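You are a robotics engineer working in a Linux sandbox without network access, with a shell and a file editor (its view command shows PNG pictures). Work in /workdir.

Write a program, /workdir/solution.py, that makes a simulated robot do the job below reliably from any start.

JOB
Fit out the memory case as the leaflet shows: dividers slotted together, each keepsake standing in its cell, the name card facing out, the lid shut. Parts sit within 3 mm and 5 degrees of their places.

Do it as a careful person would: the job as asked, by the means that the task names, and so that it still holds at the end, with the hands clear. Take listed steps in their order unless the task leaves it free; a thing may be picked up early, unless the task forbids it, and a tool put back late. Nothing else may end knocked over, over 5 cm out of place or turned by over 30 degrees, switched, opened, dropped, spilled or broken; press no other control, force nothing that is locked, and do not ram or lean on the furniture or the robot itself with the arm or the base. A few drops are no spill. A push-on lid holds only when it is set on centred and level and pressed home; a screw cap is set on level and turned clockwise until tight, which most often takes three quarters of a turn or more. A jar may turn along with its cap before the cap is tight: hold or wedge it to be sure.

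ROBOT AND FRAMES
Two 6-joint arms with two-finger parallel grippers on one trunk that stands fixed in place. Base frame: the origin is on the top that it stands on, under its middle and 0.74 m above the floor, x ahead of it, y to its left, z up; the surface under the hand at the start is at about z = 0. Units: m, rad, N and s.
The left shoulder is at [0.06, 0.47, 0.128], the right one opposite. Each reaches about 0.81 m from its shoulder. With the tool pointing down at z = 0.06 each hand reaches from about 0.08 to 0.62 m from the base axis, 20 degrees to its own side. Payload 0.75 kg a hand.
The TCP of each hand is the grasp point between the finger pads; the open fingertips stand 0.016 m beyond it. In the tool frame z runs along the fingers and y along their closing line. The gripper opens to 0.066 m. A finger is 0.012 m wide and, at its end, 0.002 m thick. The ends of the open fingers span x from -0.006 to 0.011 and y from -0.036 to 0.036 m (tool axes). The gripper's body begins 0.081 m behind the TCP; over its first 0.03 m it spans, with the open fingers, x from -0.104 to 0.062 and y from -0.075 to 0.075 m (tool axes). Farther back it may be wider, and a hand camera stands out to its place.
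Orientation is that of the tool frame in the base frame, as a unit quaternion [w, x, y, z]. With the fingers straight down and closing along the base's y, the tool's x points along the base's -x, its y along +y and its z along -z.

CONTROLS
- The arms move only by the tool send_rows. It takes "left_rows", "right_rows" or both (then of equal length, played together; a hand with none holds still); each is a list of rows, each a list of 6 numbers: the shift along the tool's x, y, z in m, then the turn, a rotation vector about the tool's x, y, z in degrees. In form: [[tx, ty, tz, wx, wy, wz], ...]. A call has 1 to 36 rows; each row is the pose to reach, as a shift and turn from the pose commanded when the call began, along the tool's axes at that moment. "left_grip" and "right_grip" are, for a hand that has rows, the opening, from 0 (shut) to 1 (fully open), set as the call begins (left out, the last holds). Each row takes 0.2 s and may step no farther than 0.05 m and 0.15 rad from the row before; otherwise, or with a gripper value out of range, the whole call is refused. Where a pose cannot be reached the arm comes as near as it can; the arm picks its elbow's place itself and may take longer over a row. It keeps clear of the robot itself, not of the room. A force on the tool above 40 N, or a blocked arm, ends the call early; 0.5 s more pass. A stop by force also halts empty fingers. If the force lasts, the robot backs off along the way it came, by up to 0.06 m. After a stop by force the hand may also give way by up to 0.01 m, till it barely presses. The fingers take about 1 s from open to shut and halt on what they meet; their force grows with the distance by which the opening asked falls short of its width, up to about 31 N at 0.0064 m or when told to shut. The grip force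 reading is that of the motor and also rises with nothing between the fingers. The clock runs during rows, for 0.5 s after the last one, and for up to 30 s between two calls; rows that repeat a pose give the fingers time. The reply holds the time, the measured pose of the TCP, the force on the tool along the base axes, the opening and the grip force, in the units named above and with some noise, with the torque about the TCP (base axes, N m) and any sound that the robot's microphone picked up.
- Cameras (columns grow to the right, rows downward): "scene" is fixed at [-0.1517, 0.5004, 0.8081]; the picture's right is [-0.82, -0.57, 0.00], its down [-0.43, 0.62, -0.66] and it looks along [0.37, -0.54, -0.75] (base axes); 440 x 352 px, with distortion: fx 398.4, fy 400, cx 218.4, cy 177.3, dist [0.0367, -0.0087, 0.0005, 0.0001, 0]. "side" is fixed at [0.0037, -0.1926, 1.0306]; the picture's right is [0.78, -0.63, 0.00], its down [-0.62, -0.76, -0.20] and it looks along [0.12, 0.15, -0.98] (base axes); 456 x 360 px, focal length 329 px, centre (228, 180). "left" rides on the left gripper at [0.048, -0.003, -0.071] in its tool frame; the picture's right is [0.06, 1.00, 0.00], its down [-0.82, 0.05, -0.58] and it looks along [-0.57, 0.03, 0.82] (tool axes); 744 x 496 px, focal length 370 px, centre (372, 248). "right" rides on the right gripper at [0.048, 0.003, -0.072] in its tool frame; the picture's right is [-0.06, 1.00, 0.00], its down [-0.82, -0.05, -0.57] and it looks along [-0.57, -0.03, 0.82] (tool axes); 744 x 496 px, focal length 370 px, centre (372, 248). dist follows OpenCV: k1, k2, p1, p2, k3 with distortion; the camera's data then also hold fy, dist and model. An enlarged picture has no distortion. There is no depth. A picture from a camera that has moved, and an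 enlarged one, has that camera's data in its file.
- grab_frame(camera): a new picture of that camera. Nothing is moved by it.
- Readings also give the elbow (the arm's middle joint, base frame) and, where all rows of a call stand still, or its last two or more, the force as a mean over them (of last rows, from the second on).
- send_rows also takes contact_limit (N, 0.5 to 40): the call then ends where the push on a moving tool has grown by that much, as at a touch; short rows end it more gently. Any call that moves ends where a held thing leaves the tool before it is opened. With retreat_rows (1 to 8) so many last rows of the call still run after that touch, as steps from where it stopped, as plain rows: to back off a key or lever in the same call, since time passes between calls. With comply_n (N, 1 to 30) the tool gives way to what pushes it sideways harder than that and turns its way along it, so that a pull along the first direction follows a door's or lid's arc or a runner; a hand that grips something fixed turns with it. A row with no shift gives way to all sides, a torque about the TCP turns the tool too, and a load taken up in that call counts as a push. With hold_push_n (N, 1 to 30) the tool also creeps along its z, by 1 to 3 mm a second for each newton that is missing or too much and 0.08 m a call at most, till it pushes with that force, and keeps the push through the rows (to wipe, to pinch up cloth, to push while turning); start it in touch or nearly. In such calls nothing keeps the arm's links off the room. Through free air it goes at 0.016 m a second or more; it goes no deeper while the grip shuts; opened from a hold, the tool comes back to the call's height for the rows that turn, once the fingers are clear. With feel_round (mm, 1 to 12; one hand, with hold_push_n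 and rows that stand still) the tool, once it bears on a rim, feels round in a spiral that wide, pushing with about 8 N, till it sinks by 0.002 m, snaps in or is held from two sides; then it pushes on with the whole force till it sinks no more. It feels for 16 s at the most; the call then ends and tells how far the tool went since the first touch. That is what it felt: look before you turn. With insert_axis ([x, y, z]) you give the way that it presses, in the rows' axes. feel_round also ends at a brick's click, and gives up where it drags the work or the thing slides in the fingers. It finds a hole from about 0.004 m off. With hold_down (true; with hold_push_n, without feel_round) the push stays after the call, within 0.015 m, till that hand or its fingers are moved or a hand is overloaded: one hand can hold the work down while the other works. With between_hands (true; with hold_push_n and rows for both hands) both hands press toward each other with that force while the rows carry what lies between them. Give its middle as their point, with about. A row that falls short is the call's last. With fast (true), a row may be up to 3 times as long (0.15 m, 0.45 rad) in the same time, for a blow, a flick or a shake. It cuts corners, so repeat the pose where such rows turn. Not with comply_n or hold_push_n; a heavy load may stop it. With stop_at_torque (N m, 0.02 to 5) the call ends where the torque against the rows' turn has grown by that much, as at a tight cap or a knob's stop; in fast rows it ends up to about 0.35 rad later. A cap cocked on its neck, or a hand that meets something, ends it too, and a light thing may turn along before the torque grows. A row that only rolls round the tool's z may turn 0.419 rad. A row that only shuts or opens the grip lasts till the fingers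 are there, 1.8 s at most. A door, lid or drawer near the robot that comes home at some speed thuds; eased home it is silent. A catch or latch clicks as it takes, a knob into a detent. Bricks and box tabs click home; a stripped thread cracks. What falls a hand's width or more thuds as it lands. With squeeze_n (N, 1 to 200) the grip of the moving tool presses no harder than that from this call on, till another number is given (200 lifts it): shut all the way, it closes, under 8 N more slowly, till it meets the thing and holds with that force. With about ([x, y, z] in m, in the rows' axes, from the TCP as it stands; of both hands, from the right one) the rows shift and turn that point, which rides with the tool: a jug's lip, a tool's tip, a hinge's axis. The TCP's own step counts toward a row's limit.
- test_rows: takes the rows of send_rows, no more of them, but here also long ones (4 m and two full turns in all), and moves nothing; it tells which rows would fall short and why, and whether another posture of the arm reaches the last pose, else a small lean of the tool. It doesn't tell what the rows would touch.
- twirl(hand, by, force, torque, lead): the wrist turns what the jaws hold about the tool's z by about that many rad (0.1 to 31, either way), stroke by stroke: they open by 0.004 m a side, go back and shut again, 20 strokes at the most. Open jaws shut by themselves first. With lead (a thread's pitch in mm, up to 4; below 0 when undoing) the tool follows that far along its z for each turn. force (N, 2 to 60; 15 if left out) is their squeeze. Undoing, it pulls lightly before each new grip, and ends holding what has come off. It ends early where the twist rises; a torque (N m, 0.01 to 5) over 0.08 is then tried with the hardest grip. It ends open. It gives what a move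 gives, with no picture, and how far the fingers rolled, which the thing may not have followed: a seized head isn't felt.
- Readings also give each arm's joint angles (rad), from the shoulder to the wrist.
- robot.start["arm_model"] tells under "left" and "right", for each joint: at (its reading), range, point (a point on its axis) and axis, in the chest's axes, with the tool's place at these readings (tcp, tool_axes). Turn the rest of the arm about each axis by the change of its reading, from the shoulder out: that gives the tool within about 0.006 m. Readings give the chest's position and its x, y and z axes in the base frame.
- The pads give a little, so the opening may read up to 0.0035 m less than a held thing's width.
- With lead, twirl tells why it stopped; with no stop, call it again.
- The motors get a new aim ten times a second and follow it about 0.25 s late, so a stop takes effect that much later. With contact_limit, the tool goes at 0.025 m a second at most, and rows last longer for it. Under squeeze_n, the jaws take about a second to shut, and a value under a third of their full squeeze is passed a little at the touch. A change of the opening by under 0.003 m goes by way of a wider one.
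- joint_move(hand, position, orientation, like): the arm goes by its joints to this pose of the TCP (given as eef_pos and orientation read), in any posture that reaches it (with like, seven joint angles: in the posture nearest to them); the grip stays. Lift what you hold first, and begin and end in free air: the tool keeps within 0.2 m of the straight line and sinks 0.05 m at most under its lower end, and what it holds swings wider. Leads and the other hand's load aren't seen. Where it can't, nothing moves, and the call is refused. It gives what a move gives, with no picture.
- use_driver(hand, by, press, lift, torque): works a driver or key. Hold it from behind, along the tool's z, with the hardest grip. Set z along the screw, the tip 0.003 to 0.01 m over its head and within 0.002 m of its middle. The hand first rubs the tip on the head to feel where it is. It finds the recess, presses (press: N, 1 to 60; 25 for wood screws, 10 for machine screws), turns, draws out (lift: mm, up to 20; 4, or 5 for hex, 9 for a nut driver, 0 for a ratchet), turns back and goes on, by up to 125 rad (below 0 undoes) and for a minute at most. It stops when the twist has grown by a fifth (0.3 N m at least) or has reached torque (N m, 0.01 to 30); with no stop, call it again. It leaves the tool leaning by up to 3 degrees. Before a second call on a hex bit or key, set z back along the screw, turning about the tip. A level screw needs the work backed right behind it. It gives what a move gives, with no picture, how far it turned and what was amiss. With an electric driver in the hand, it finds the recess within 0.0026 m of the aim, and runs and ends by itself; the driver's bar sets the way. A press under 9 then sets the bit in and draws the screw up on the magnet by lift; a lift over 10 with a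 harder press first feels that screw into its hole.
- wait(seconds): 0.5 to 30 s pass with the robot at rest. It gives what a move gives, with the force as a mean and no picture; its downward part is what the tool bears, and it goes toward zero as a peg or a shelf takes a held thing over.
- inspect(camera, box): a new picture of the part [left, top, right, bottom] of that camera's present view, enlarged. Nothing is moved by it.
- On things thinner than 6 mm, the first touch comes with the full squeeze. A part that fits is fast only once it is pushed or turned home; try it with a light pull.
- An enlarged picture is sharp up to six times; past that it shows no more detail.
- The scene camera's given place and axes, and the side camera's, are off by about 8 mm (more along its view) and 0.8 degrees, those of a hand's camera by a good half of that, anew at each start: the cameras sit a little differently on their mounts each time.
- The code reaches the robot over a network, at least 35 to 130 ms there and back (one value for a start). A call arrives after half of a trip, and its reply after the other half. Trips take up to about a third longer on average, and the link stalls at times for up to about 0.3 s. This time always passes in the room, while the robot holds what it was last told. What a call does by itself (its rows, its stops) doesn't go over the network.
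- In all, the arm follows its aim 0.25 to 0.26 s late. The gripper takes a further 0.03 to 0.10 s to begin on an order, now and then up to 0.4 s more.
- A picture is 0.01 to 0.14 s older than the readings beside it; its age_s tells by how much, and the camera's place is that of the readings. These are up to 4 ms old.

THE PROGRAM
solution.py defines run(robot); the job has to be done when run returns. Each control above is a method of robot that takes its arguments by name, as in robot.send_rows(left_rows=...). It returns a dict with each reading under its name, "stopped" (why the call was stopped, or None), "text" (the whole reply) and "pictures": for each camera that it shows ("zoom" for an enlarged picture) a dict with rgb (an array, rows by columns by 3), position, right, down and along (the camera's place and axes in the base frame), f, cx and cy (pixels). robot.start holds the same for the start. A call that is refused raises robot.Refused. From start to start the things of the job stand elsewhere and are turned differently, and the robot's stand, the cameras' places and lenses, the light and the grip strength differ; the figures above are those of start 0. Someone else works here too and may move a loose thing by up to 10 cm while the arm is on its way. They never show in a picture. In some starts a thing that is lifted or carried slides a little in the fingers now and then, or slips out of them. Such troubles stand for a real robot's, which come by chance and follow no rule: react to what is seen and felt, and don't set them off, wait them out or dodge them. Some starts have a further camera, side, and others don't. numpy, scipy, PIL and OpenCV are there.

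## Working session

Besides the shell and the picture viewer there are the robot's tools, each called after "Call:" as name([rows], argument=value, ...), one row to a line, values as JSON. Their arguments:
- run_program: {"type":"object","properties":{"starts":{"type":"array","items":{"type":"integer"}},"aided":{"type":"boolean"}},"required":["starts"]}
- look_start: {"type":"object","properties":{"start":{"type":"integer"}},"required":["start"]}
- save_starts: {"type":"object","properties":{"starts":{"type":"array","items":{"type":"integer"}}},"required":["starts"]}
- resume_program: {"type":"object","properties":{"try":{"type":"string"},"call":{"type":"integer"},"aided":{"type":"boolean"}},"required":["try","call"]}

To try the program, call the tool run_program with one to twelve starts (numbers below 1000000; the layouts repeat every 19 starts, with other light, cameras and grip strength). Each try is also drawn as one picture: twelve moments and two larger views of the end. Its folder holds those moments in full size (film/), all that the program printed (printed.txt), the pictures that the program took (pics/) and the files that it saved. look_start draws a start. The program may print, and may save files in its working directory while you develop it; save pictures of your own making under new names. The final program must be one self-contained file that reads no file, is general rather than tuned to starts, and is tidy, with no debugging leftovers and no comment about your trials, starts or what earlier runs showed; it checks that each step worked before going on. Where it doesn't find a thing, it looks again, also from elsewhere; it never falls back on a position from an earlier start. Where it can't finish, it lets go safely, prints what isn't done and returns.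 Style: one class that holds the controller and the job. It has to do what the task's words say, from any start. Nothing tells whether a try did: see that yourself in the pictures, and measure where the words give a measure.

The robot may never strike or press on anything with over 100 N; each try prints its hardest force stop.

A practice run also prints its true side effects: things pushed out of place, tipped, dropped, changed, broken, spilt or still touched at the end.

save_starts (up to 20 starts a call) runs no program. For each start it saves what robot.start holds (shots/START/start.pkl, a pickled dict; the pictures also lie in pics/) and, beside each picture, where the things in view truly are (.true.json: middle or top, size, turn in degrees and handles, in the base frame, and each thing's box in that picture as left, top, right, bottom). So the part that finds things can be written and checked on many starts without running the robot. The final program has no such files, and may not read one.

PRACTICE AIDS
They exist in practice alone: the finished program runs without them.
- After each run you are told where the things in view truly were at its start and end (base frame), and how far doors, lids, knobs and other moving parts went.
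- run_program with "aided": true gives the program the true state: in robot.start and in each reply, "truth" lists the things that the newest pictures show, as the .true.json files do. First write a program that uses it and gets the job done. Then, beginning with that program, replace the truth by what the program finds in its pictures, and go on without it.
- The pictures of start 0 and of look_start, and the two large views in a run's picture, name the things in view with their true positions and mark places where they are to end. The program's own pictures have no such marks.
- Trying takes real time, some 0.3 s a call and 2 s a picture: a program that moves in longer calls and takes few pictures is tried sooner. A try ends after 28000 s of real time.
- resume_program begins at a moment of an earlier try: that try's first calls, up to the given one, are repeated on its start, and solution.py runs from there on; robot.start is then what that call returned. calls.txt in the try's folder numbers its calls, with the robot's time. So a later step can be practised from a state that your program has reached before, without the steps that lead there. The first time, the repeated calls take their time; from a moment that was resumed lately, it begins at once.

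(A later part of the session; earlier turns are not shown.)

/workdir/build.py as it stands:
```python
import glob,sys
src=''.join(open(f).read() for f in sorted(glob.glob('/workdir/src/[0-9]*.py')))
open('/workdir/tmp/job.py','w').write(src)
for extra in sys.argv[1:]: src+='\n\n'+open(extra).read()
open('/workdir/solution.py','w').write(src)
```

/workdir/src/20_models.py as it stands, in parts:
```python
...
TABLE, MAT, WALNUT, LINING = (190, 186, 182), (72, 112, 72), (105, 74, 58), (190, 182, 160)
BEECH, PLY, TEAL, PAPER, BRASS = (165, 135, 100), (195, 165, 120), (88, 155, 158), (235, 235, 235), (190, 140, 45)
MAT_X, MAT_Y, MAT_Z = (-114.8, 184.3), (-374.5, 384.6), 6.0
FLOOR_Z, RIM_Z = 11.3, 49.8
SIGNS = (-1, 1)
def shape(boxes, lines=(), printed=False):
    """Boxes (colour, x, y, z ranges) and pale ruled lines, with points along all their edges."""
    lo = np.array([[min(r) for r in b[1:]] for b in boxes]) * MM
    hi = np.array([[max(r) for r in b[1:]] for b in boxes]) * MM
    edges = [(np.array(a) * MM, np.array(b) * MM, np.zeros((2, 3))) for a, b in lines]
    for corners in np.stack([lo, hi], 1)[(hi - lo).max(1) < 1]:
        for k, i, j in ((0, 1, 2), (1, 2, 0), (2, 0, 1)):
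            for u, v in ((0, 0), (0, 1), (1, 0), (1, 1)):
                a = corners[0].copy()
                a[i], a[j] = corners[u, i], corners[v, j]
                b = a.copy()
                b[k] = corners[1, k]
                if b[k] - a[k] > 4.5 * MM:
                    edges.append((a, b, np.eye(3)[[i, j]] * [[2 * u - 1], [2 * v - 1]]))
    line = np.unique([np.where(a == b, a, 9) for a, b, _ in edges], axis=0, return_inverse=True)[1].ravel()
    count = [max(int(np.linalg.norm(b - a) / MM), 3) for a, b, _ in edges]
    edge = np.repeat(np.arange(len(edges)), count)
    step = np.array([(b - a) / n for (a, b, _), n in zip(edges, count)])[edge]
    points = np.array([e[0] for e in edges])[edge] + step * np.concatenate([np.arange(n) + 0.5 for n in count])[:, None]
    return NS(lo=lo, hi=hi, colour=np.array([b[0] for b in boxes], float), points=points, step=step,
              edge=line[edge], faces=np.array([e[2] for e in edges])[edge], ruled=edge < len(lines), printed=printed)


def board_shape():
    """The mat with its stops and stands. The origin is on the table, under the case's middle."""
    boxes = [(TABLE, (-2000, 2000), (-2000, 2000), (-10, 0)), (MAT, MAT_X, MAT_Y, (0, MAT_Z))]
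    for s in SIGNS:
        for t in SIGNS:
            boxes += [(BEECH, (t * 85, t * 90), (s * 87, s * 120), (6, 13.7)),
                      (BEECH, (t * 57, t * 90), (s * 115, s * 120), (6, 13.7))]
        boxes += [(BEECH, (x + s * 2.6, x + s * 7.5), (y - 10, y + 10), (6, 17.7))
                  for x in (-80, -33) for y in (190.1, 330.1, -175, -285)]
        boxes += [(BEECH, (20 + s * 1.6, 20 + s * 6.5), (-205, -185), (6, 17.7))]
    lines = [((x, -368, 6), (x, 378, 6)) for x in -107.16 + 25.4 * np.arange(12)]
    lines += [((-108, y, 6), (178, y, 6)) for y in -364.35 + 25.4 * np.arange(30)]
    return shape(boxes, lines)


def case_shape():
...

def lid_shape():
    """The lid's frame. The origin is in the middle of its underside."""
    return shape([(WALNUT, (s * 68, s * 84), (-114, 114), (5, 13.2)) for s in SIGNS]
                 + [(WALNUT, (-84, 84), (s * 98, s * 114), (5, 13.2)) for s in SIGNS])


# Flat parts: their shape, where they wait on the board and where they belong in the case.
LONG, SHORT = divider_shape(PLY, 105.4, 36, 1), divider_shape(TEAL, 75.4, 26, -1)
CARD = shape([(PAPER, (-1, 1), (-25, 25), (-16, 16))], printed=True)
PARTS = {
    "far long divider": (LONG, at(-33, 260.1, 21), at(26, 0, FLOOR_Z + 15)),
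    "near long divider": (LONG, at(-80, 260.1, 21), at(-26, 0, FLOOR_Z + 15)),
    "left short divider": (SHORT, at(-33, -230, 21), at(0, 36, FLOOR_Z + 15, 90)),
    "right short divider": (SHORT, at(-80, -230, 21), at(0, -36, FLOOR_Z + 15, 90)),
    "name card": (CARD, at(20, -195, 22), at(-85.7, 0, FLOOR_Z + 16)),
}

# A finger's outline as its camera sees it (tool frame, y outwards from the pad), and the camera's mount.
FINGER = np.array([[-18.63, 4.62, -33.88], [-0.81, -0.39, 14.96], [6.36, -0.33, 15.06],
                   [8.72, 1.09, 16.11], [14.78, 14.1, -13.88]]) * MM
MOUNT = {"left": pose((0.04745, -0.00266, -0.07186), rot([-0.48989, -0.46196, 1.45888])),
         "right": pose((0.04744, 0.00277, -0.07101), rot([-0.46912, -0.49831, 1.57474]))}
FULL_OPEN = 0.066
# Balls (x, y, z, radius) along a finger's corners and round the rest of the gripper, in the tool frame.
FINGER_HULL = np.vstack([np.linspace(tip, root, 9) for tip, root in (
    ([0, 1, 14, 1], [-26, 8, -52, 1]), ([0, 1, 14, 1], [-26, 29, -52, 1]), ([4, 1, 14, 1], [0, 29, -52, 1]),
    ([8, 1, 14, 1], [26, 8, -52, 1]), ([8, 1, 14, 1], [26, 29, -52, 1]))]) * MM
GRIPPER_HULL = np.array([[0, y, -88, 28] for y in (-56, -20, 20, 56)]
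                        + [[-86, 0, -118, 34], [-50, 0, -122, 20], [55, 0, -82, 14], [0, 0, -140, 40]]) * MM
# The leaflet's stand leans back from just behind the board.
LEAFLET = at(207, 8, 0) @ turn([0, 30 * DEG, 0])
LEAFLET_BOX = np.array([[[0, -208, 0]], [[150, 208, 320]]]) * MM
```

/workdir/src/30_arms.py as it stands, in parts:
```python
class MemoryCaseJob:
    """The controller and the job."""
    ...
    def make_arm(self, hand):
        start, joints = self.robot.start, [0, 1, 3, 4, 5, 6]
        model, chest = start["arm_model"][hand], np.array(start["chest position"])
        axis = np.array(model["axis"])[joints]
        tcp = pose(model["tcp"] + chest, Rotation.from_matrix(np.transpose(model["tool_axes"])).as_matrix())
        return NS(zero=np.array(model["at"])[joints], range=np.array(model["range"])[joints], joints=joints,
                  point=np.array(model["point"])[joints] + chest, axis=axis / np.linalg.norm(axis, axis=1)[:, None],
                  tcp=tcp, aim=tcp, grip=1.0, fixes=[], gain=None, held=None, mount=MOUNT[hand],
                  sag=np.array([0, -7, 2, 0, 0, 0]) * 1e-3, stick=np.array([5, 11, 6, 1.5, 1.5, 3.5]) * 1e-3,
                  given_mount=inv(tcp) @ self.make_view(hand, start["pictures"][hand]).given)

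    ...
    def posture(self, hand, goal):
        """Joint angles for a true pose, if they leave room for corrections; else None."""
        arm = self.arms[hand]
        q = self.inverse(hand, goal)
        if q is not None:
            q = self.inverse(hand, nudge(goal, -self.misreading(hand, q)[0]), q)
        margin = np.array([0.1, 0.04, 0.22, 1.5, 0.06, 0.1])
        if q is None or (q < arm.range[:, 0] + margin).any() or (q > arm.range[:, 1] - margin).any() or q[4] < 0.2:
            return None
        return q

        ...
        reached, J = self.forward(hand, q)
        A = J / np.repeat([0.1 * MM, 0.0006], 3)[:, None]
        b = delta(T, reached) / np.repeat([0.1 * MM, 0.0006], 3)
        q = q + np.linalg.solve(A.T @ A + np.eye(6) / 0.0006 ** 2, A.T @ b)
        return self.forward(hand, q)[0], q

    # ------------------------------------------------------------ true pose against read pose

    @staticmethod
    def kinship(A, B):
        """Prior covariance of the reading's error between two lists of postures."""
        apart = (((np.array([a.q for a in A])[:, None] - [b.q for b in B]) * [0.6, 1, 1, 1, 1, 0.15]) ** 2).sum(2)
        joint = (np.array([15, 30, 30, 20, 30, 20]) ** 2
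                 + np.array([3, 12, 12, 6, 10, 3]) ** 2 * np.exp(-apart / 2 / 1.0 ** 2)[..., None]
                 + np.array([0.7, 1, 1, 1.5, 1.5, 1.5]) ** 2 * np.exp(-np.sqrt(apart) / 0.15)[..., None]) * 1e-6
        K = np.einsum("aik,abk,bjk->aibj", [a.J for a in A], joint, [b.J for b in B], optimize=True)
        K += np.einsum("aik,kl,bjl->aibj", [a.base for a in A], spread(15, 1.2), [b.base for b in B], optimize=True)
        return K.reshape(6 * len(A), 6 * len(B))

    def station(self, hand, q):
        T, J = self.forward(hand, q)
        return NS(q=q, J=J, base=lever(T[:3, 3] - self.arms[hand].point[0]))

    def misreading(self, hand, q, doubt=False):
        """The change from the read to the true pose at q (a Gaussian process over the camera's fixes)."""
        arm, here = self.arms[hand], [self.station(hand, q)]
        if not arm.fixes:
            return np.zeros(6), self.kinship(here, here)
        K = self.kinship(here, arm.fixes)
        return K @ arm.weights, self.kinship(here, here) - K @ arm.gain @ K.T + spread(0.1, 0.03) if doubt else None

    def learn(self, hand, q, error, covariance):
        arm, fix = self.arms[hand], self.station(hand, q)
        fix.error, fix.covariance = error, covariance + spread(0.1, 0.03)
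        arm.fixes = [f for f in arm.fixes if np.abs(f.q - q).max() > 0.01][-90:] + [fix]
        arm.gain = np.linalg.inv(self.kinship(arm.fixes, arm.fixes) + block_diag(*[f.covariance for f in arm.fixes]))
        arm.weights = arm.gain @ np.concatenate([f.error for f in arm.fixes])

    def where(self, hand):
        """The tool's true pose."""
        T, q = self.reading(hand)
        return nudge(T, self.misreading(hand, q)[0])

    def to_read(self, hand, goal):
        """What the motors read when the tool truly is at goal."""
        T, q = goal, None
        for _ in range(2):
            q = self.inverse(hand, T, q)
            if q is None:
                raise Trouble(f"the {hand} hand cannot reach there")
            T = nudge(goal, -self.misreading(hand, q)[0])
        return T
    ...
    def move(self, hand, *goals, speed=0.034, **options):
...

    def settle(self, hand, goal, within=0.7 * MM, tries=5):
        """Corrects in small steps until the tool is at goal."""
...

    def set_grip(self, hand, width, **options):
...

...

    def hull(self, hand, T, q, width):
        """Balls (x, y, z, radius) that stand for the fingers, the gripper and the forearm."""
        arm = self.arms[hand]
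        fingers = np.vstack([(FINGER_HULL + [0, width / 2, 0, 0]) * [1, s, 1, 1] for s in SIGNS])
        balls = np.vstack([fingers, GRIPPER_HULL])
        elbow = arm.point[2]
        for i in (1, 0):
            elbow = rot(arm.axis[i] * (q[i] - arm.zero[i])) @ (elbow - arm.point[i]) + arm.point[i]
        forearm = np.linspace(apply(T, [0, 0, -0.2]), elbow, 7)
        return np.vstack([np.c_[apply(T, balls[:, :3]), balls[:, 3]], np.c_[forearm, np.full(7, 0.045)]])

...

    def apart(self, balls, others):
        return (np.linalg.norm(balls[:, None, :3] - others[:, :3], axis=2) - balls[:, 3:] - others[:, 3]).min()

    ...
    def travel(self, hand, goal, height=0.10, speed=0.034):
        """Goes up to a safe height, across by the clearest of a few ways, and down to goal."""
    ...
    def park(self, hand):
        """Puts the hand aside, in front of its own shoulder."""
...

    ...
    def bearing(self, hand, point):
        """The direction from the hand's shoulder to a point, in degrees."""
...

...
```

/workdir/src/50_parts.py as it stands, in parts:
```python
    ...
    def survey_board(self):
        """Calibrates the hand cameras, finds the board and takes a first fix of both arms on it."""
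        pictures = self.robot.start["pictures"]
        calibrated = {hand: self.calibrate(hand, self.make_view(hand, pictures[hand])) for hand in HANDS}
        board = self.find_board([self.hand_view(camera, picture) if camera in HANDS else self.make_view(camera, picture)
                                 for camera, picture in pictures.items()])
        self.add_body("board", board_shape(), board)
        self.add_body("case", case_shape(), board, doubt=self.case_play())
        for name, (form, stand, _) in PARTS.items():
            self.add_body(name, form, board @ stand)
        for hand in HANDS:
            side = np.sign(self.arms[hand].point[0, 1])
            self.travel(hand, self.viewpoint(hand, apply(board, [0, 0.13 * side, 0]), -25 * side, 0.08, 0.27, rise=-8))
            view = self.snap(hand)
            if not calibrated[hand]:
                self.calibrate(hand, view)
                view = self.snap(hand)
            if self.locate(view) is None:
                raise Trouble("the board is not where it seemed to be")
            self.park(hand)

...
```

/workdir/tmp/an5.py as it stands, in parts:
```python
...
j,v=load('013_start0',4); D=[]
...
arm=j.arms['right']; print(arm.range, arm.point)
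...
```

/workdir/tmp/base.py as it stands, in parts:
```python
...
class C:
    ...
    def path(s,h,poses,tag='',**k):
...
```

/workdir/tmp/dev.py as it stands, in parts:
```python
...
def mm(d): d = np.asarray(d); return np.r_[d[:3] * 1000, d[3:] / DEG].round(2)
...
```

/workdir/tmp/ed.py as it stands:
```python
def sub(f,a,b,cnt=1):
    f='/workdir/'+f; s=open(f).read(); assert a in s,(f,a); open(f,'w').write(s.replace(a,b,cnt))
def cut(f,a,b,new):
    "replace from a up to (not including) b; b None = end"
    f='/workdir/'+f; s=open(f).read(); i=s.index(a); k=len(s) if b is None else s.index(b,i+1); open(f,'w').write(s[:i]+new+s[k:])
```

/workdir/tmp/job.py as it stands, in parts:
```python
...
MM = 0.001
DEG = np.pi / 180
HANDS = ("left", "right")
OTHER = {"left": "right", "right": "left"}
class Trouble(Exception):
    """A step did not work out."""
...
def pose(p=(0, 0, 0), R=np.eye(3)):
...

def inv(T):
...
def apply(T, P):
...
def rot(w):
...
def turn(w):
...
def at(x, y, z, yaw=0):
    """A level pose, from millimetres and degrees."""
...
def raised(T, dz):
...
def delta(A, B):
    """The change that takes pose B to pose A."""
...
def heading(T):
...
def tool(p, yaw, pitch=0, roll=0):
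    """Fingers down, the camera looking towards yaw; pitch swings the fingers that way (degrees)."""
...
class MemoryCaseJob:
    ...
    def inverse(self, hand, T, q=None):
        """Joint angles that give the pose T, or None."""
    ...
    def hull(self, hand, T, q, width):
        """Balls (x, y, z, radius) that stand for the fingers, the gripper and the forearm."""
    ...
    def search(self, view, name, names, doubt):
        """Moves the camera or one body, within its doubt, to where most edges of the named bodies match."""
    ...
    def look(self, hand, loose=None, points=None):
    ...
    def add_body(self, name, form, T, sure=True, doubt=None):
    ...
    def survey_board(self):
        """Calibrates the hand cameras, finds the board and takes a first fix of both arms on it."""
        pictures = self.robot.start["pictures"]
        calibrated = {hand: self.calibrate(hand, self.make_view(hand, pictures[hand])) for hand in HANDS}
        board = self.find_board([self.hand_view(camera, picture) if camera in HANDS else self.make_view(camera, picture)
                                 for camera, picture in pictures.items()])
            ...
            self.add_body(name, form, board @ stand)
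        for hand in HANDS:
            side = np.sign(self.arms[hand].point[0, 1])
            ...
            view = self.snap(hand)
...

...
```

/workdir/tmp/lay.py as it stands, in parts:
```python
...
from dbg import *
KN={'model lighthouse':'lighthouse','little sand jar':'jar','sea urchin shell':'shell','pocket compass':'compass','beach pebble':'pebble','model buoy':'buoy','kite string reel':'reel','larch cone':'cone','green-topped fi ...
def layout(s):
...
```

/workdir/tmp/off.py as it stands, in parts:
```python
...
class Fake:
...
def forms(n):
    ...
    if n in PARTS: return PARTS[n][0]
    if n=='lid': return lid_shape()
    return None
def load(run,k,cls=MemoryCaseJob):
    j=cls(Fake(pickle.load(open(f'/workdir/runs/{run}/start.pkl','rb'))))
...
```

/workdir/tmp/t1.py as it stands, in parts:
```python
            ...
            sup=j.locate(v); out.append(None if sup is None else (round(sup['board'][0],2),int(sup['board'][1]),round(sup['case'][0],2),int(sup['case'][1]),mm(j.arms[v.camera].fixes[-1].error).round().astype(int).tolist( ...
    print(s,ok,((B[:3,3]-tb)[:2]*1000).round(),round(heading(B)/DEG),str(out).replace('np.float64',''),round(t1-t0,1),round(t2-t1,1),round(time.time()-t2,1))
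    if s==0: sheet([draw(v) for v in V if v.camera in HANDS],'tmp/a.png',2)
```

```bash
cd /workdir; cat >> tmp/an5.py <<'E'
print('-----')
X=[]
for T,q,t in D:
    bad=bool(re.search(r"row 3: the arm would meet",t)); ok='every row' in t
    if bad or ok: X.append((bad,j.hull('right',T,q,.05),T,q))
def drum(P,c,r,top): return np.maximum(np.linalg.norm(P[:,:2]-c,axis=1)-r,P[:,2]-top)-P[:,3]
own=[x for x in X if np.linalg.norm(x[2][:2,3]-arm.point[0,:2])<.275 and np.linalg.norm(x[2][:2,3])>.24]
for r in (.09,.1,.11,.12):
  for top in (.12,.13,.14,.16):
    g=np.array([(x[0],drum(x[1][90:98],arm.point[0,:2],r,top).min(),drum(x[1][:90],arm.point[0,:2],.09,.13).min()) for x in own]); b=g[:,0]>0
    print(r,top,'bad passing',(b&(g[:,1]>0)).sum(),'of',b.sum(),'ok rejected',(~b&(g[:,1]<0)).sum())
for x in own:
    if x[0] and drum(x[1][90:98],arm.point[0,:2],.1,.13).min()>0: print(x[2][:3,3]-arm.point[0]*[1,1,0],x[3],drum(x[1][90:98],arm.point[0,:2],.1,.13))
post=[x for x in X if np.linalg.norm(x[2][:2,3])<=.24]
g=np.array([(x[0],min(drum(x[1],np.outer(x[1][:,2]-.07,[-.3,0]),.035,1).min(),drum(x[1],[0,0],.053,.09).min())) for x in post]); b=g[:,0]>0
print('post bad',np.sort(g[b,1])[-12:],'ok',np.sort(g[~b,1])[:12])
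E
python3 tmp/an5.py | sed -n '/-----/,$p'
```

```text
-----
0.09 0.12 bad passing 13 of 51 ok rejected 12
0.09 0.13 bad passing 13 of 51 ok rejected 13
0.09 0.14 bad passing 13 of 51 ok rejected 17
0.09 0.16 bad passing 11 of 51 ok rejected 35
0.1 0.12 bad passing 5 of 51 ok rejected 18
0.1 0.13 bad passing 5 of 51 ok rejected 21
0.1 0.14 bad passing 5 of 51 ok rejected 26
0.1 0.16 bad passing 3 of 51 ok rejected 51
0.11 0.12 bad passing 3 of 51 ok rejected 25
0.11 0.13 bad passing 3 of 51 ok rejected 30
0.11 0.14 bad passing 3 of 51 ok rejected 36
0.11 0.16 bad passing 1 of 51 ok rejected 72
0.12 0.12 bad passing 2 of 51 ok rejected 36
0.12 0.13 bad passing 2 of 51 ok rejected 40
0.12 0.14 bad passing 2 of 51 ok rejected 49
0.12 0.16 bad passing 0 of 51 ok rejected 97
[0.118 0.091 0.06 ] [ 1.079 -0.161  2.494 -0.32   1.325 -0.426] [0.095 0.066 0.038 0.018 0.116 0.107 0.035 0.061]
[ 0.13 -0.01  0.1 ] [-0.241 -0.641  2.575  0.111  1.31   0.783] [0.029 0.029 0.029 0.057 0.072 0.063 0.045 0.068]
[0.164 0.017 0.022] [ 0.53  -0.15   2.603 -0.412  1.018 -0.627] [0.102 0.069 0.033 0.002 0.099 0.091 0.048 0.049]
[0.129 0.101 0.022] [ 0.879 -0.259  2.637 -0.223  0.916 -0.758] [0.095 0.063 0.029 0.001 0.1   0.089 0.038 0.04 ]
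[0.107 0.096 0.1  ] [ 1.254 -0.601  2.601 -0.381  1.309  2.067] [0.023 0.023 0.034 0.07  0.078 0.082 0.04  0.059]
post bad [-0.022 -0.021 -0.02  -0.018 -0.015 -0.015 -0.013 -0.012 -0.01  -0.01  -0.009 -0.006] ok [-0.033 -0.029 -0.019 -0.019 -0.017 -0.017 -0.015 -0.013 -0.013 -0.011 -0.011 -0.01 ]
```

```bash
cd /workdir
python3 - <<'E'
import sys; sys.path.insert(0,'tmp')
from ed import *
sub('src/20_models.py','''    boxes = [(TABLE, (-2000, 2000), (-2000, 2000), (-10, 0)), (MAT, MAT_X, MAT_Y, (0, MAT_Z))]
''','''    boxes = [(TABLE, (-2000, 2000), (-2000, 2000), (-10, 0)), (MAT, MAT_X, MAT_Y, (0, MAT_Z)),
             (TABLE, (420, 2000), (-2000, 2000), (0, 900)), (TABLE, (-2000, 2000), (-2000, -640), (0, 900))]
''')
sub('src/20_models.py','''    """The mat with its stops and stands. The origin is on the table, under the case's middle."""''',
'''    """The table, the walls, and the mat with its stops and stands. The origin is on the table, under the case's middle."""''')
sub('src/20_models.py','''ruled=edge < len(lines), printed=printed)''','''ruled=edge < len(lines), printed=printed,
              radius=0)''')
cut('src/20_models.py','def lid_shape','# Flat parts','''def lid_shape():
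    """The lid's frame and knob. The origin is in the middle of its underside."""
    return shape([(WALNUT, (s * 68, s * 84), (-114, 114), (5, 13.2)) for s in SIGNS]
                 + [(WALNUT, (-84, 84), (s * 98, s * 114), (5, 13.2)) for s in SIGNS]
                 + [(BRASS, (-11, 11), (-11, 11), (9.5, 30.5))])


def round_shape(tip, foot, *bands):
    """A thing that is round about its upright axis, to be held with the fingertips at the height tip.

    foot is the radius of its base. Each band is a paint and the points (radius, height) that its outline runs through.
    """
    outline = np.array([(0, 0), (foot, 0)] + [point for band in bands for point in band[1:]], float) * MM
    paints = [bands[0][0]] + [band[0] for band in bands for _ in band[1:]]
    radius, height = outline.max(0)
    form = shape([(TABLE, (-radius / MM, radius / MM), (-radius / MM, radius / MM), (0, height / MM))])
    vars(form).update(outline=outline, paints=paints, radius=radius, height=height, foot=foot * MM, tip=tip * MM,
                      width=2 * np.interp(np.linspace(tip * MM, height, 60), *outline.T[::-1]).max())
    return form


''')
sub('src/20_models.py','''# A finger's outline''','''# Keepsakes in the leaflet's order: their shape and the middle of their cell.
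KEEPSAKES = {
    "lighthouse": (round_shape(9.5, 12.2, ("red", (11.2, 4.5)), ("white", (10.3, 10)), ("red", (9.4, 15)), ("white", (8.7, 19.8)),
                               ("black", (10.2, 19.8), (10.2, 21.4), (6, 21.4)), ("brass", (6, 25.6)),
                               ("red", (7.9, 25.8), (0, 31.2))), at(52, 72, FLOOR_Z)),
    "sand jar": (round_shape(6, 13.2, ("sand", (13.2, 15.2)), ("glass", (13.2, 18.7), (8, 23), (8.8, 24.7), (7.2, 24.7)),
                             ("cork", (7.9, 30.7), (0, 30.7))), at(52, 0, FLOOR_Z)),
    "shell": (round_shape(5, 9, ("lilac", (14.5, 3), (17.3, 8.5), (16, 15), (11, 20), (4, 22), (0, 22))), at(52, -72, FLOOR_Z)),
    "compass": (round_shape(5, 17.3, ("brass", (17.3, 12.5), (15.5, 13.8), (14.4, 14)), ("white", (0, 14))), at(0, 72, FLOOR_Z)),
    "pebble": (round_shape(4, 9, ("granite", (15.5, 3), (17.7, 8), (15.3, 14.4), (6, 18.8), (0, 18.8))), at(0, 0, FLOOR_Z)),
    "buoy": (round_shape(5.5, 8, ("orange", (13.5, 4), (14.5, 8)), ("white", (15.5, 8), (15.5, 12.5), (14.5, 12.5)),
                         ("orange", (12.7, 18.3), (3, 22.5)), ("black", (2.9, 30), (0, 30))), at(0, -72, FLOOR_Z)),
    "reel": (round_shape(8, 15.1, ("cork", (15.1, 2.8), (13.6, 2.8)), ("navy", (13.6, 23.2)),
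                         ("blue", (15.1, 23.2), (15.1, 26), (0, 26))), at(-52, 72, FLOOR_Z)),
    "larch cone": (round_shape(5.5, 9.5, ("brown", (14.5, 4), (15, 10.3), (11.8, 20.7), (2, 31), (0, 31))), at(-52, 0, FLOOR_Z)),
    "film tub": (round_shape(12, 15.1, ("black", (15.1, 24.3)), ("green", (16.2, 24.3), (16.2, 29), (0, 29))), at(-52, -72, FLOOR_Z)),
}

# A finger's outline''')
cut('src/20_models.py','LEAFLET = ',None,'''LEAFLET = shape([(PAPER, (0, 150), (-208, 208), (0, 320))]), at(207, 8, 0) @ turn([0, 30 * DEG, 0])


''')
sub('src/30_arms.py','''        return NS(zero=np.array(model["at"])[joints], range=np.array(model["range"])[joints], joints=joints,
''','''        limits = np.array(model["range"])[joints]
        limits[2] = limits[2, 0] + 0.15, min(limits[2, 1], 2.54)  # folded further, the gripper meets the arm's own foot
        return NS(zero=np.array(model["at"])[joints], range=limits, joints=joints,
''')
sub('src/30_arms.py','margin = np.array([0.1, 0.04, 0.22, 1.5, 0.06, 0.1])','margin = np.array([0.1, 0.04, 0.07, 1.5, 0.06, 0.1])')
cut('src/30_arms.py','    def hull(','    def apart','''    @staticmethod
    def gripper_hull(T, width):
        """Balls (x, y, z, radius) that stand for the fingers and the gripper."""
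        balls = np.vstack([(FINGER_HULL + [0, width / 2, 0, 0]) * [1, s, 1, 1] for s in SIGNS] + [GRIPPER_HULL])
        return np.c_[apply(T, balls[:, :3]), balls[:, 3]]

    def hull(self, hand, T, q, width):
        """The same with the forearm and the elbow."""
        arm = self.arms[hand]
        elbow = arm.point[2]
        for i in (1, 0):
            elbow = rot(arm.axis[i] * (q[i] - arm.zero[i])) @ (elbow - arm.point[i]) + arm.point[i]
        forearm = np.linspace(apply(T, [0, 0, -0.2]), elbow, 7)
        return np.vstack([self.gripper_hull(T, width), np.c_[forearm, [0.045] * 6 + [0.085]]])

    def room(self, balls, ignore=()):
        """The least distance from the balls to the things on the table and to the robot's feet and post."""
        P, radius = balls[:, :3], balls[:, 3]

        def to_drum(Q, centre, r, top):
            return np.maximum(np.linalg.norm(Q[:, :2] - centre, axis=1) - r, Q[:, 2] - top)
        gaps = [to_drum(P, 0, 0.053, 0.09), to_drum(P, np.outer(P[:, 2] - 0.07, [-0.3, 0]), 0.035, 1)]
        for arm in self.arms.values():
            gaps += [to_drum(P, arm.point[0, :2], 0.115, 0.025), to_drum(P, arm.point[0, :2], 0.078, 0.16)]
        for name, body in self.bodies.items():
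            s, Q = body.shape, apply(inv(body.T), P)
            if name in ignore:
                continue
            if s.radius:
                gaps.append(np.maximum(to_drum(Q, 0, s.radius, s.height), -Q[:, 2]))
            else:
                out = np.abs(Q[:, None] - (s.lo + s.hi) / 2) - (s.hi - s.lo) / 2
                gaps.append((np.linalg.norm(np.maximum(out, 0), axis=2) + np.minimum(out.max(2), 0)).min(1))
        return (np.min(gaps, 0) - radius).min()

''')
sub('src/50_parts.py','''        for name, (form, stand, _) in PARTS.items():''','''        self.add_body("leaflet", LEAFLET[0], board @ LEAFLET[1], sure=False)
        for name, (form, stand, _) in PARTS.items():''')
open('src/60_keepsakes.py','w').write('''    # ------------------------------------------------------------ keepsakes

    def best_hold(self, hand, name, place, pitch, taking):
        """The best way to have a keepsake in the fingers at a place: its cost and the tool's pose in the keepsake's frame."""
        form, options = self.bodies[name].shape, []
        least, rolls = (form.width + 9 * MM, [0]) if taking else (form.width + 1 * MM, [0, -2.5, 2.5])
        for yaw in range(0, 360, 15):
            for roll in rolls:
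                hold = tool((0, 0, form.tip + 4 * MM), yaw, pitch, roll) @ at(-3.5, 0, -11)
                T = place @ hold
                if self.room(self.gripper_hull(T, least), [name]) < -0.5 * MM:
                    continue
                spare = min(self.room(self.gripper_hull(T @ at(0, 0, -7), least + 10 * MM), [name]), 8 * MM)
                wrist = abs((heading(T) / DEG - self.bearing(hand, T[:3, 3])) % 360 - 180)
                lean = np.arccos(np.clip(-T[2, 2], -1, 1)) / DEG
                options.append((wrist / 100 + lean / 20 + abs(roll) / 6 - spare / (4 * MM), len(options), hold))
        for cost, _, hold in sorted(options):
            T = place @ hold
            for P in (T, T @ at(0, 0, -HOVER) if taking else raised(T, 0.03), raised(T, CARRY_HEIGHT - T[2, 3])):
                q = self.posture(hand, P)
                if q is None or self.room(self.hull(hand, P, q, least)[len(FINGER_HULL) * 2:]) < 8 * MM:
                    break
            else:
                return cost, hold
        return None

    def plan_carry(self, name, start, goal, hands=HANDS):
        """The hand and its two holds that take a keepsake from start to goal, or None."""
        options = []
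        for pitch in (0, 7, -7, 14, -14, 20, -20, 26, -26):
            if options and min(options)[0] < abs(pitch) / 10 - 2.5:
                break
            for hand in hands:
                take = self.best_hold(hand, name, start, pitch, True)
                put = take and self.best_hold(hand, name, goal, pitch, False)
                if put:
                    options.append((take[0] + put[0], len(options), hand, take[1], put[1]))
        return min(options)[2:] if options else None

''')
sub('src/20_models.py','FULL_OPEN = 0.066\n','FULL_OPEN, CARRY_HEIGHT, HOVER = 0.066, 0.095, 45\n')
sub('tmp/off.py',"    if n=='lid': return lid_shape()","    if n=='lid': return lid_shape()\n    if n=='leaflet': return LEAFLET[0]\n    if n in KEEPSAKES: return KEEPSAKES[n][0]")
sub('tmp/lay.py',"'little sand jar':'jar'","'little sand jar':'sand jar'"); sub('tmp/lay.py',"'larch cone':'cone'","'larch cone':'larch cone'"); sub('tmp/lay.py',":'tub'}",":'film tub'}")
E
cat > tmp/tp.py <<'E'
def true_pose(t,o,board):
    "pose of a keepsake's base in my world from truth t; o = true board origin"
    p=np.array(t['centre'])-o; h=t['size'][2]
    if t['tilt']:
        out=np.array([MAT_X[0]*MM-p[0],p[0]-MAT_X[1]*MM,MAT_Y[0]*MM-p[1],p[1]-MAT_Y[1]*MM]); d=np.array([[-1,0,0],[1,0,0],[0,-1,0],[0,1,0]])[out.argmax()]
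        R=rot(np.cross([0,0,1],d)*t['tilt']*DEG); return board@pose(p-R[:,2]*h/2,R)
    z=min((0,MAT_Z*MM,FLOOR_Z*MM),key=lambda z:abs(z-p[2]+h/2))
    return board@pose([p[0],p[1],z])
E
cat > tmp/t10.py <<'E'
import sys; sys.path.insert(0,'/workdir/tmp')
from off import *; from lay import layout,KN
exec(open('/workdir/tmp/tp.py').read())
def world(s):
    j=MemoryCaseJob(Fake(pickle.load(open(f'/workdir/shots/{s}/start.pkl','rb')))); o,d=layout(s); B=pose(o)
    j.add_body('board',board_shape(),B); j.add_body('case',case_shape(),B); j.add_body('leaflet',LEAFLET[0],B@LEAFLET[1],sure=False)
    for n,(f,st,seat) in PARTS.items(): j.add_body(n,f,B@(st if f is CARD else seat))
    t=d['glazed lid']; j.add_body('lid',lid_shape(),pose([*t['centre'][:2],.006],rot([0,0,(t['yaw']+90)*DEG])))
    for n,k in KN.items(): j.add_body(k,KEEPSAKES[k][0],true_pose(d[n],o,B),sure=False)
    return j
if __name__=='__main__':
  for s in map(int,sys.argv[1:]):
    j=world(s); t0=time.time(); line=f'{s:2d}'
    for n,(f,cell) in KEEPSAKES.items():
        g=j.bodies['case'].T@cell; p=j.plan_carry(n,j.bodies[n].T,g)
        if p is None: line+=f' | {n[:4]} NONE'
        else:
            e=[Rotation.from_matrix(h[:3,:3]@np.diag([-1,1,-1])).as_euler('ZYX',degrees=True) for h in p[1:]]
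            line+=f' | {n[:4]} {p[0][0]} p{-e[0][1]:.0f} {e[0][0]:.0f}>{e[1][0]:.0f}'+(f' r{e[1][2]:.0f}' if abs(e[1][2])>1 else '')
        j.bodies[n].T=g
    print(line,round(time.time()-t0),flush=True)
E
python3 build.py; export OMP_NUM_THREADS=1 OPENBLAS_NUM_THREADS=1; (python3 tmp/t10.py 0 1 2 3 4 5 6 7 8 9 > tmp/o1.txt &  python3 tmp/t10.py 10 11 12 13 14 15 16 17 18 > tmp/o2.txt; wait); cat tmp/o1.txt tmp/o2.txt
```

```text
 0 | ligh r p-0 75>0 r2 | sand r p-0 30>0 | shel l p14 -30>-15 r-2 | comp r p-0 15>30 | pebb l p-7 -30>0 | buoy NONE | reel r p-0 30>30 | larc r p-14 30>0 | film l p-0 -90>0 17
 1 | ligh r p-0 30>0 r2 | sand r p-0 90>0 | shel r p-0 60>15 | comp r p-0 45>30 | pebb r p-0 45>0 | buoy r p-0 60>0 | reel r p-0 45>30 | larc r p-0 15>0 | film r p-7 75>30 9
 2 | ligh r p-14 30>180 r-2 | sand r p-0 -30>0 | shel NONE | comp r p-0 30>15 r2 | pebb r p-0 75>0 | buoy r p-0 30>0 | reel r p-0 30>30 | larc l p7 -45>0 | film r p-0 45>0 10
 3 | ligh r p-0 45>0 | sand r p-0 0>0 | shel r p20 45>0 | comp r p-0 0>30 | pebb r p-0 75>0 | buoy r p-0 15>0 | reel r p-0 15>30 | larc r p-0 15>0 | film r p-0 -30>0 10
 4 | ligh r p-0 75>0 r2 | sand r p-0 45>0 | shel r p-0 30>15 | comp r p7 15>15 | pebb r p-0 45>0 | buoy r p-0 45>0 | reel r p-0 90>30 | larc r p-0 15>0 | film l p-0 -75>0 9
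 5 | ligh r p-7 30>180 | sand r p-0 45>0 | shel r p-0 60>15 | comp r p-0 90>30 | pebb r p-0 15>0 | buoy r p-0 0>0 | reel l p-0 -75>-30 | larc r p-0 75>0 | film r p-0 30>0 10
 6 | ligh NONE | sand r p-14 75>180 | shel r p-0 30>15 | comp r p14 -15>15 | pebb r p-0 30>0 | buoy r p-0 15>0 | reel r p-14 30>0 | larc r p-0 15>0 | film l p-0 -45>0 11
 7 | ligh r p-0 0>0 r2 | sand r p-0 75>0 | shel r p-0 60>15 | comp r p-14 30>0 r2 | pebb r p-0 45>0 | buoy r p-0 30>0 | reel r p-0 -60>30 | larc r p-0 15>0 | film l p-0 -45>0 10
 8 | ligh r p-20 60>180 | sand r p-0 15>0 | shel l p14 0>-15 r-2 | comp r p-0 30>30 | pebb r p-0 45>0 | buoy r p-0 45>0 | reel r p-0 30>30 | larc r p-0 15>0 | film r p-0 45>0 12
 9 | ligh r p-0 75>0 r2 | sand r p-0 15>0 | shel l p14 -45>-15 r-2 | comp r p-7 30>-15 | pebb r p-0 30>0 | buoy r p-0 75>0 | reel r p-0 45>30 | larc l p-7 -60>0 | film r p-0 90>0 12
10 | ligh r p-0 45>0 r2 | sand r p-0 30>0 | shel l p14 -60>-15 r-2 | comp r p-0 60>30 | pebb r p-0 45>0 | buoy r p-7 45>15 | reel r p-0 15>30 | larc r p-0 90>0 | film l p-0 -60>0 16
11 | ligh r p-14 60>180 | sand r p-0 0>0 | shel r p20 45>0 | comp NONE | pebb r p-0 45>0 | buoy r p-0 15>0 | reel r p-0 75>30 | larc r p-0 45>0 | film r p-0 30>0 16
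12 | ligh r p-7 30>180 | sand r p-0 30>0 | shel r p-0 45>15 | comp r p-0 15>30 | pebb r p-0 45>0 | buoy r p-0 30>0 | reel r p-0 15>30 | larc r p-14 30>0 | film r p-0 45>0 16
13 | ligh r p-0 90>0 r2 | sand r p-0 45>0 | shel r p-0 45>15 | comp r p-7 90>-15 | pebb r p-0 30>0 | buoy r p-0 30>0 | reel r p20 105>0 | larc r p-0 75>0 | film l p-0 -45>0 12
14 | ligh r p-7 60>180 | sand r p-0 75>0 | shel l p14 -45>-15 r-2 | comp r p-0 45>30 | pebb r p-0 60>0 | buoy r p-0 30>0 | reel r p-14 30>0 | larc r p-0 30>0 | film l p-0 -45>0 12
15 | ligh r p-7 -75>180 | sand r p-0 45>0 | shel l p14 -45>-15 r-2 | comp r p-0 30>30 | pebb r p-0 45>0 | buoy r p-0 15>0 | reel r p-0 30>30 | larc r p-0 75>0 | film r p-0 90>0 11
16 | ligh r p-0 15>0 | sand r p-0 90>0 | shel r p7 60>-15 | comp r p-0 15>30 | pebb r p-0 45>0 | buoy r p-7 15>15 | reel r p-0 30>30 | larc r p26 -45>180 | film r p7 15>0 12
17 | ligh r p-0 45>0 r2 | sand r p-0 105>0 | shel l p14 -45>-15 r-2 | comp r p-7 30>-15 | pebb r p-0 15>0 | buoy r p-0 15>0 | reel r p-0 30>30 | larc r p7 60>0 | film l p-0 -75>0 12
18 | ligh r p-26 15>180 | sand r p-0 -45>0 | shel r p-0 60>15 | comp r p-0 75>30 | pebb r p-0 30>0 | buoy r p-0 45>0 | reel r p7 15>165 | larc r p-0 90>0 | film l p-0 -45>0 10
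```

```bash
cd /workdir; cat > tmp/t11.py <<'E'
from t10 import *
for s,n in ((0,'buoy'),(11,'compass'),(6,'lighthouse')):
    j=world(s); b=j.bodies[n]; f=b.shape; hand='right'; print(s,n,b.T[:3,3])
    for pitch in (0,-14,-26,14,26,35,45):
        line=''
        for yaw in range(0,360,15):
            T=b.T@tool((0,0,f.tip+.004),yaw,pitch)@at(-3.5,0,-11)
            if j.room(j.gripper_hull(T,f.width+.009),[n])<-.0005: line+=' ggg'; continue
            line+=' '
            for P in (T,T@at(0,0,-45),raised(T,.095-T[2,3])):
                q=j.posture(hand,P)
                if q is None:
                    q=j.inverse(hand,P); line+='x' if q is None else 'e' if q[2]>2.47 else 'w' if abs(q[5])>2.95 else 'q'
                else: line+='r' if j.room(j.hull(hand,P,q,.04)[90:])<.008 else '.'
        print(f'{pitch:4d}',line)
E
cd tmp; python3 t11.py
```

```text
0 buoy [ 0.163 -0.35   0.006]
   0  eee eee eee eee eee eee eee eee eee ggg ggg eee eee ggg ggg ggg ggg ggg ggg eee ggg ggg ggg eee
 -14  ee. ee. e.. e.. e.. e.. ee. eee eee eee ggg ggg ggg ggg ggg ggg ggg ggg ggg ggg ggg ggg eee eee
 -26  e.. e.. ... ... ... ... e.. e.. ee. eee ggg ggg ggg ggg ggg ggg ggg ggg ggg ggg ggg eee eee e..
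  14  ggg eee eee ggg ggg eee eee ggg ggg ggg eee eee eee ee. ggg ggg ggg ggg eee eee eee eee ggg ggg
  26  ggg ggg ggg ggg ggg ggg ggg ggg ggg ggg eee e.. e.. e.. www www www e.. e.. e.. eee eee ggg ggg
  35  ggg ggg ggg ggg ggg ggg ggg ggg ggg eee eee e.. ... ... www www www ww. ... e.. e.. eee ggg ggg
  45  ggg ggg ggg ggg ggg ggg ggg ggg ggg eee ggg ggg r.. ggg ggg www www www ... ... e.. e.e eee ggg
11 compass [ 0.232 -0.493  0.   ]
   0  eee eee eee eee eee eee eee eee eee eee ggg ggg ggg ggg eee eee eee eee eee eee eee eee eee eee
 -14  e.. e.. e.. ee. ee. eee eee eee eee ggg ggg ggg ggg ggg ggg eee eee eee eee ee. ee. e.. e.. e..
 -26  ... ... ... e.. e.. ee. eee eee ggg ggg ggg ggg ggg ggg ggg ggg eee eee ee. e.. e.. ... ... ...
  14  eee eee eee eee eee eee eee eee ee. e.. e.. eww eww e.. e.. ee. eee eee eee eee eee eee eee eee
  26  ggg eee eee ggg eee eee eee e.. e.. ... w.. www www w.. ... e.. e.. eee eee eee ggg eee eee ggg
  35  ggg ggg ggg ggg ggg eee e.. e.. ... ... ww. www www ww. r.. ... e.. e.. eee ggg ggg ggg ggg ggg
  45  ggg ggg ggg ggg ggg eee er. .r. ... ... www www www ggg ggg ... ... e.. eee ggg ggg ggg ggg ggg
6 lighthouse [ 0.45  -0.087  0.006]
   0  ggg ggg ggg ggg ggg ggg ggg ggg ggg ggg ggg ggg ggg ggg ggg ggg ggg ggg ggg ggg ggg ggg ggg ggg
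 -14  ggg ggg ggg ggg ggg ggg ggg ggg ggg ggg ggg ggg ggg ggg ggg ggg ggg ggg ggg ggg ggg ggg ggg ggg
 -26  ggg ggg ggg ggg ggg ggg ggg ggg ggg ggg xxx r.. r.. r.. www ggg ggg ggg ggg ggg ggg ggg ggg ggg
  14  ggg ggg ggg ggg ggg ggg ggg ggg ggg ggg ggg ggg ggg ggg ggg ggg ggg ggg ggg ggg ggg ggg ggg ggg
  26  ggg ggg ggg ggg ggg ggg ggg ggg ggg ggg ggg ggg ggg ggg ggg ggg ggg ggg ggg ggg ggg ggg ggg ggg
  35  ggg ggg ggg ggg ggg ggg ggg ggg ggg ggg ggg ggg ggg ggg ggg ggg ggg ggg ggg ggg ggg ggg ggg ggg
  45  ... ... ... r.. ggg ggg ggg ggg ggg ggg ggg ggg ggg ggg ggg ggg ggg ggg ggg ggg ggg xxx ... ...
```

```bash
cd /workdir; cat >> tmp/an5.py <<'E'
print('=====')
for cap in (2.47,2.52,2.56,2.6,2.7):
  for r in (.08,.1,.11,.12):
    g=np.array([(x[0],drum(x[1][:98],arm.point[0,:2],r,.13).min()>0 and x[3][2]<cap) for x in own]); b=g[:,0]>0
    print(cap,r,'bad passing',(b&(g[:,1]>0)).sum(),'ok rejected',(~b&(g[:,1]==0)).sum(),end=' | ')
  print()
print(sorted((round(x[3][2],2),round(drum(x[1][:98],arm.point[0,:2],.1,.13).min()*1000),round(np.linalg.norm(x[2][:2,3]-arm.point[0,:2])*1000)) for x in own if x[0])[:16])
E
python3 tmp/an5.py | sed -n '/=====/,$p' | sed 's/np.float64//g'
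```

```text
=====
2.47 0.08 bad passing 0 ok rejected 165 | 2.47 0.1 bad passing 0 ok rejected 165 | 2.47 0.11 bad passing 0 ok rejected 168 | 2.47 0.12 bad passing 0 ok rejected 170 | 
2.52 0.08 bad passing 1 ok rejected 123 | 2.52 0.1 bad passing 1 ok rejected 124 | 2.52 0.11 bad passing 1 ok rejected 128 | 2.52 0.12 bad passing 0 ok rejected 132 | 
2.56 0.08 bad passing 1 ok rejected 86 | 2.56 0.1 bad passing 1 ok rejected 87 | 2.56 0.11 bad passing 1 ok rejected 94 | 2.56 0.12 bad passing 0 ok rejected 102 | 
2.6 0.08 bad passing 2 ok rejected 53 | 2.6 0.1 bad passing 1 ok rejected 61 | 2.6 0.11 bad passing 1 ok rejected 76 | 2.6 0.12 bad passing 0 ok rejected 88 | 
2.7 0.08 bad passing 11 ok rejected 21 | 2.7 0.1 bad passing 3 ok rejected 37 | 2.7 0.11 bad passing 1 ok rejected 56 | 2.7 0.12 bad passing 0 ok rejected 73 | 
[((2.49), 12, 149), ((2.57), -10, 130), ((2.6), -6, 143), ((2.6), 2, 165), ((2.62), -2, 159), ((2.63), -15, 132), ((2.63), -11, 134), ((2.63), -7, 135), ((2.63), -4, 146), ((2.64), 1, 164), ((2.65), -22, 140), ((2.67), -11, 149), ((2.67), -6, 134), ((2.68), -30, 137), ((2.7), -19, 162), ((2.7), -10, 157)]
```

```bash
cd /workdir; python3 - <<'E'
import sys; sys.path.insert(0,'tmp')
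from ed import *
sub('src/30_arms.py','min(limits[2, 1], 2.54)  # folded further, the gripper meets the arm\'s own foot','min(limits[2, 1], 2.76)  # the elbow stays off straight and off fully folded')
sub('src/30_arms.py','''        for arm in self.arms.values():
            gaps += [to_drum(P, arm.point[0, :2], 0.115, 0.025), to_drum(P, arm.point[0, :2], 0.078, 0.16)]
''','''        gaps += [to_drum(P, arm.point[0, :2], 0.112, 0.13) for arm in self.arms.values()]
''')
open('src/60_keepsakes.py','a').write('''    def plan_keepsake(self, name):
        """The next leg of a keepsake's way: to its cell, or else to a free spot from which a hand can take it there."""
        body, cell = self.bodies[name], self.bodies["case"].T @ KEEPSAKES[name][1]
        plan = self.plan_carry(name, body.T, cell, CELL_PITCHES)
        if plan:
            return (cell, *plan)
        spots = [self.bodies["board"].T @ at(*spot) for spot in FREE_SPOTS]
        for spot in sorted(spots, key=lambda T: np.linalg.norm(T[:3, 3] - body.T[:3, 3])):
            if self.room(np.array([[*spot[:2, 3], 0.05, 0]]) + [[0, 0, z, 0] for z in (0, -0.012)], [name, "board"]) > 0.04:
                plan = self.plan_carry(name, body.T, spot, CELL_PITCHES + (35, -35, 45, -45))
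                if plan and self.plan_carry(name, spot, cell, CELL_PITCHES):
                    return (spot, *plan)
        raise Trouble(f"no hand can take the {name} to its cell")

    def take_keepsake(self, hand, name, hold):
        body, arm = self.bodies[name], self.arms[hand]
        arm.grip = (body.shape.width + 13 * MM) / FULL_OPEN
        self.move(hand, body.T @ hold @ at(0, 0, -30), **{hand + "_grip": arm.grip})
        self.settle(hand, body.T @ hold @ at(0, 0, -30), 2 * MM)
        self.move(hand, body.T @ hold, speed=0.01)
        self.settle(hand, body.T @ hold, tries=3)
        width = self.set_grip(hand, 0, squeeze_n=15)
        grasp = inv(self.where(hand)) @ body.T
        print("   grasp", round(width * 1000, 1), "of", round(body.shape.width * 1000, 1), self.now[hand + "_grasp_force"], mm(delta(grasp, inv(hold))))
        if abs(width - body.shape.width) > 5 * MM:
            raise Trouble(f"the {name} is not between the fingers")
        grasp[1, 3] -= apply(grasp, [0, 0, body.shape.tip + 4 * MM])[1]
        arm.held, body.grasp = name, grasp
        self.move(hand, raised(self.where(hand), 0.012), speed=0.006, free=False)

    def put_keepsake(self, hand, name, goal, hold):
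        body, arm = self.bodies[name], self.arms[hand]
        self.travel(hand, raised(goal @ hold, CARRY_HEIGHT - (goal @ hold)[2, 3]), CARRY_HEIGHT, speed=0.028)
        view = self.look(hand)
        print("   above", view.support is not None, round(self.now[hand + "_opening"] * 1000, 1), "view", self.nv)
        T = goal @ hold
        T[:3, 3] += goal[:3, 3] - (T @ body.grasp)[:3, 3]
        self.move(hand, raised(T, 0.036), speed=0.01)
        self.settle(hand, raised(T, 0.036), 1.5 * MM, 3)
        self.move(hand, raised(T, 2 * MM), speed=0.007)
        self.settle(hand, raised(T, 1.2 * MM), 0.6 * MM, 5)
        print("   put", mm(delta(self.where(hand), T)), self.now[hand + "_ft_force"], "call", self.robot.n)
        widths = body.shape.width + np.array([12, 9, 6, 3]) * MM
        width = next((w for w in widths if self.room(self.gripper_hull(raised(T, 4 * MM), w), [name]) > 0), widths[-1])
        arm.held = None
        self.set_grip(hand, width, squeeze_n=200)
        self.move(hand, raised(T, 0.05), speed=0.009, free=False)
        self.set_grip(hand, FULL_OPEN)
        body.T = goal

    def carry_keepsake(self, name):
        body = self.bodies[name]
        goal, hand, take, put = self.plan_keepsake(name)
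        self.park(OTHER[hand])
        self.travel(hand, body.T @ take @ at(0, 0, -HOVER), CARRY_HEIGHT)
        self.sight(hand, name)
        self.take_keepsake(hand, name, take)
        self.put_keepsake(hand, name, goal, put)
        self.sight(hand, name)

''')
sub('src/60_keepsakes.py','def plan_carry(self, name, start, goal, hands=HANDS):','def plan_carry(self, name, start, goal, pitches):')
sub('src/60_keepsakes.py','for pitch in (0, 7, -7, 14, -14, 20, -20, 26, -26):','for pitch in pitches:')
sub('src/60_keepsakes.py','for hand in hands:','for hand in HANDS:')
sub('src/20_models.py','''
# A finger's outline''','''CELL_PITCHES = (0, 7, -7, 14, -14, 20, -20)
# Level places where a keepsake can be set down on its way, to be taken anew.
FREE_SPOTS = [(x, y, MAT_Z) for x in (145, 100) for y in (0, -50, 50, -170, -230)] + [(-56, -230, MAT_Z)] + [(-160, y, 0) for y in (0, -70, 70, -140)]

# A finger's outline''')
cut('tmp/t10.py',"        g=j.bodies['case']","    print(line,","""        g=j.bodies['case'].T@cell; line+=f' | {n[:4]}'
        for leg in range(2):
            try: goal,*p=j.plan_keepsake(n)
            except Trouble: line+=' NONE'; break
            e=[Rotation.from_matrix(h[:3,:3]@np.diag([-1,1,-1])).as_euler('ZYX',degrees=True) for h in p[1:]]
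            line+=f' {p[0][0]} p{-e[0][1]:.0f} {e[0][0]:.0f}>{e[1][0]:.0f}'+(f' r{e[1][2]:.0f}' if abs(e[1][2])>1 else '')
            j.bodies[n].T=goal
            if np.allclose(goal,g): break
            line+=f' VIA{(inv(j.bodies["board"].T)@goal)[:2,3]*1000}'
        j.bodies[n].T=g
""")
E
python3 build.py; export OMP_NUM_THREADS=1 OPENBLAS_NUM_THREADS=1; (python3 tmp/t10.py 0 2 8 16 > tmp/o1.txt &  python3 tmp/t10.py 6 11 18 12 > tmp/o2.txt; wait); cat tmp/o1.txt tmp/o2.txt
```

```text
 0 | ligh r p-0 75>0 r2 | sand r p-0 30>0 | shel l p14 -30>-15 r-2 | comp r p-0 15>30 | pebb l p-7 -30>0 | buoy r p-14 15>0 | reel r p-0 30>30 | larc r p-0 30>0 | film l p-0 -90>0 11
 2 | ligh r p-14 30>180 r-2 | sand r p-0 -30>0 | shel l p-0 -15>-135 r3 VIA[145.  50.] r p20 30>0 | comp r p-0 30>15 r2 | pebb r p-0 75>0 | buoy r p-0 30>0 | reel r p-0 30>30 | larc l p7 -45>0 | film r p-0 45>0 20
 8 | ligh r p-0 45>0 r2 | sand r p-0 15>0 | shel l p14 0>-15 r-2 | comp r p-0 30>30 | pebb r p-0 45>0 | buoy r p-0 45>0 | reel r p-0 30>30 | larc r p-0 15>0 | film r p-0 45>0 10
16 | ligh r p-0 15>0 | sand r p-0 90>0 | shel r p7 60>-15 | comp r p-0 15>30 | pebb r p-0 45>0 | buoy r p-0 15>0 | reel r p-0 30>30 | larc r p-7 135>0 | film r p7 15>0 10
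 6 | ligh r p-35 180>-75 VIA[145. -50.] r p-0 45>0 r2 | sand r p-0 75>0 | shel r p-0 30>15 | comp r p14 -15>15 | pebb r p-0 30>0 | buoy r p-0 15>0 | reel r p-0 30>30 | larc r p-0 15>0 | film l p-0 -45>0 12
11 | ligh r p-0 60>0 | sand r p-0 0>0 | shel r p20 45>0 | comp r p-0 -45>30 | pebb r p-0 45>0 | buoy r p-0 15>0 | reel r p-0 75>30 | larc r p-0 45>0 | film r p-0 30>0 8
18 | ligh r p-35 0>-135 VIA[-160.  -70.] r p7 90>15 | sand r p-0 -45>0 | shel r p-0 60>15 | comp r p-0 75>30 | pebb r p-0 30>0 | buoy r p-0 45>0 | reel r p7 15>165 | larc r p-0 90>0 | film l p-0 -45>0 13
12 | ligh r p-0 30>0 r2 | sand r p-0 30>0 | shel r p-0 45>15 | comp r p-0 15>30 | pebb r p-0 45>0 | buoy r p-0 30>0 | reel r p-0 15>30 | larc r p-0 15>0 | film r p-0 45>0 11
```

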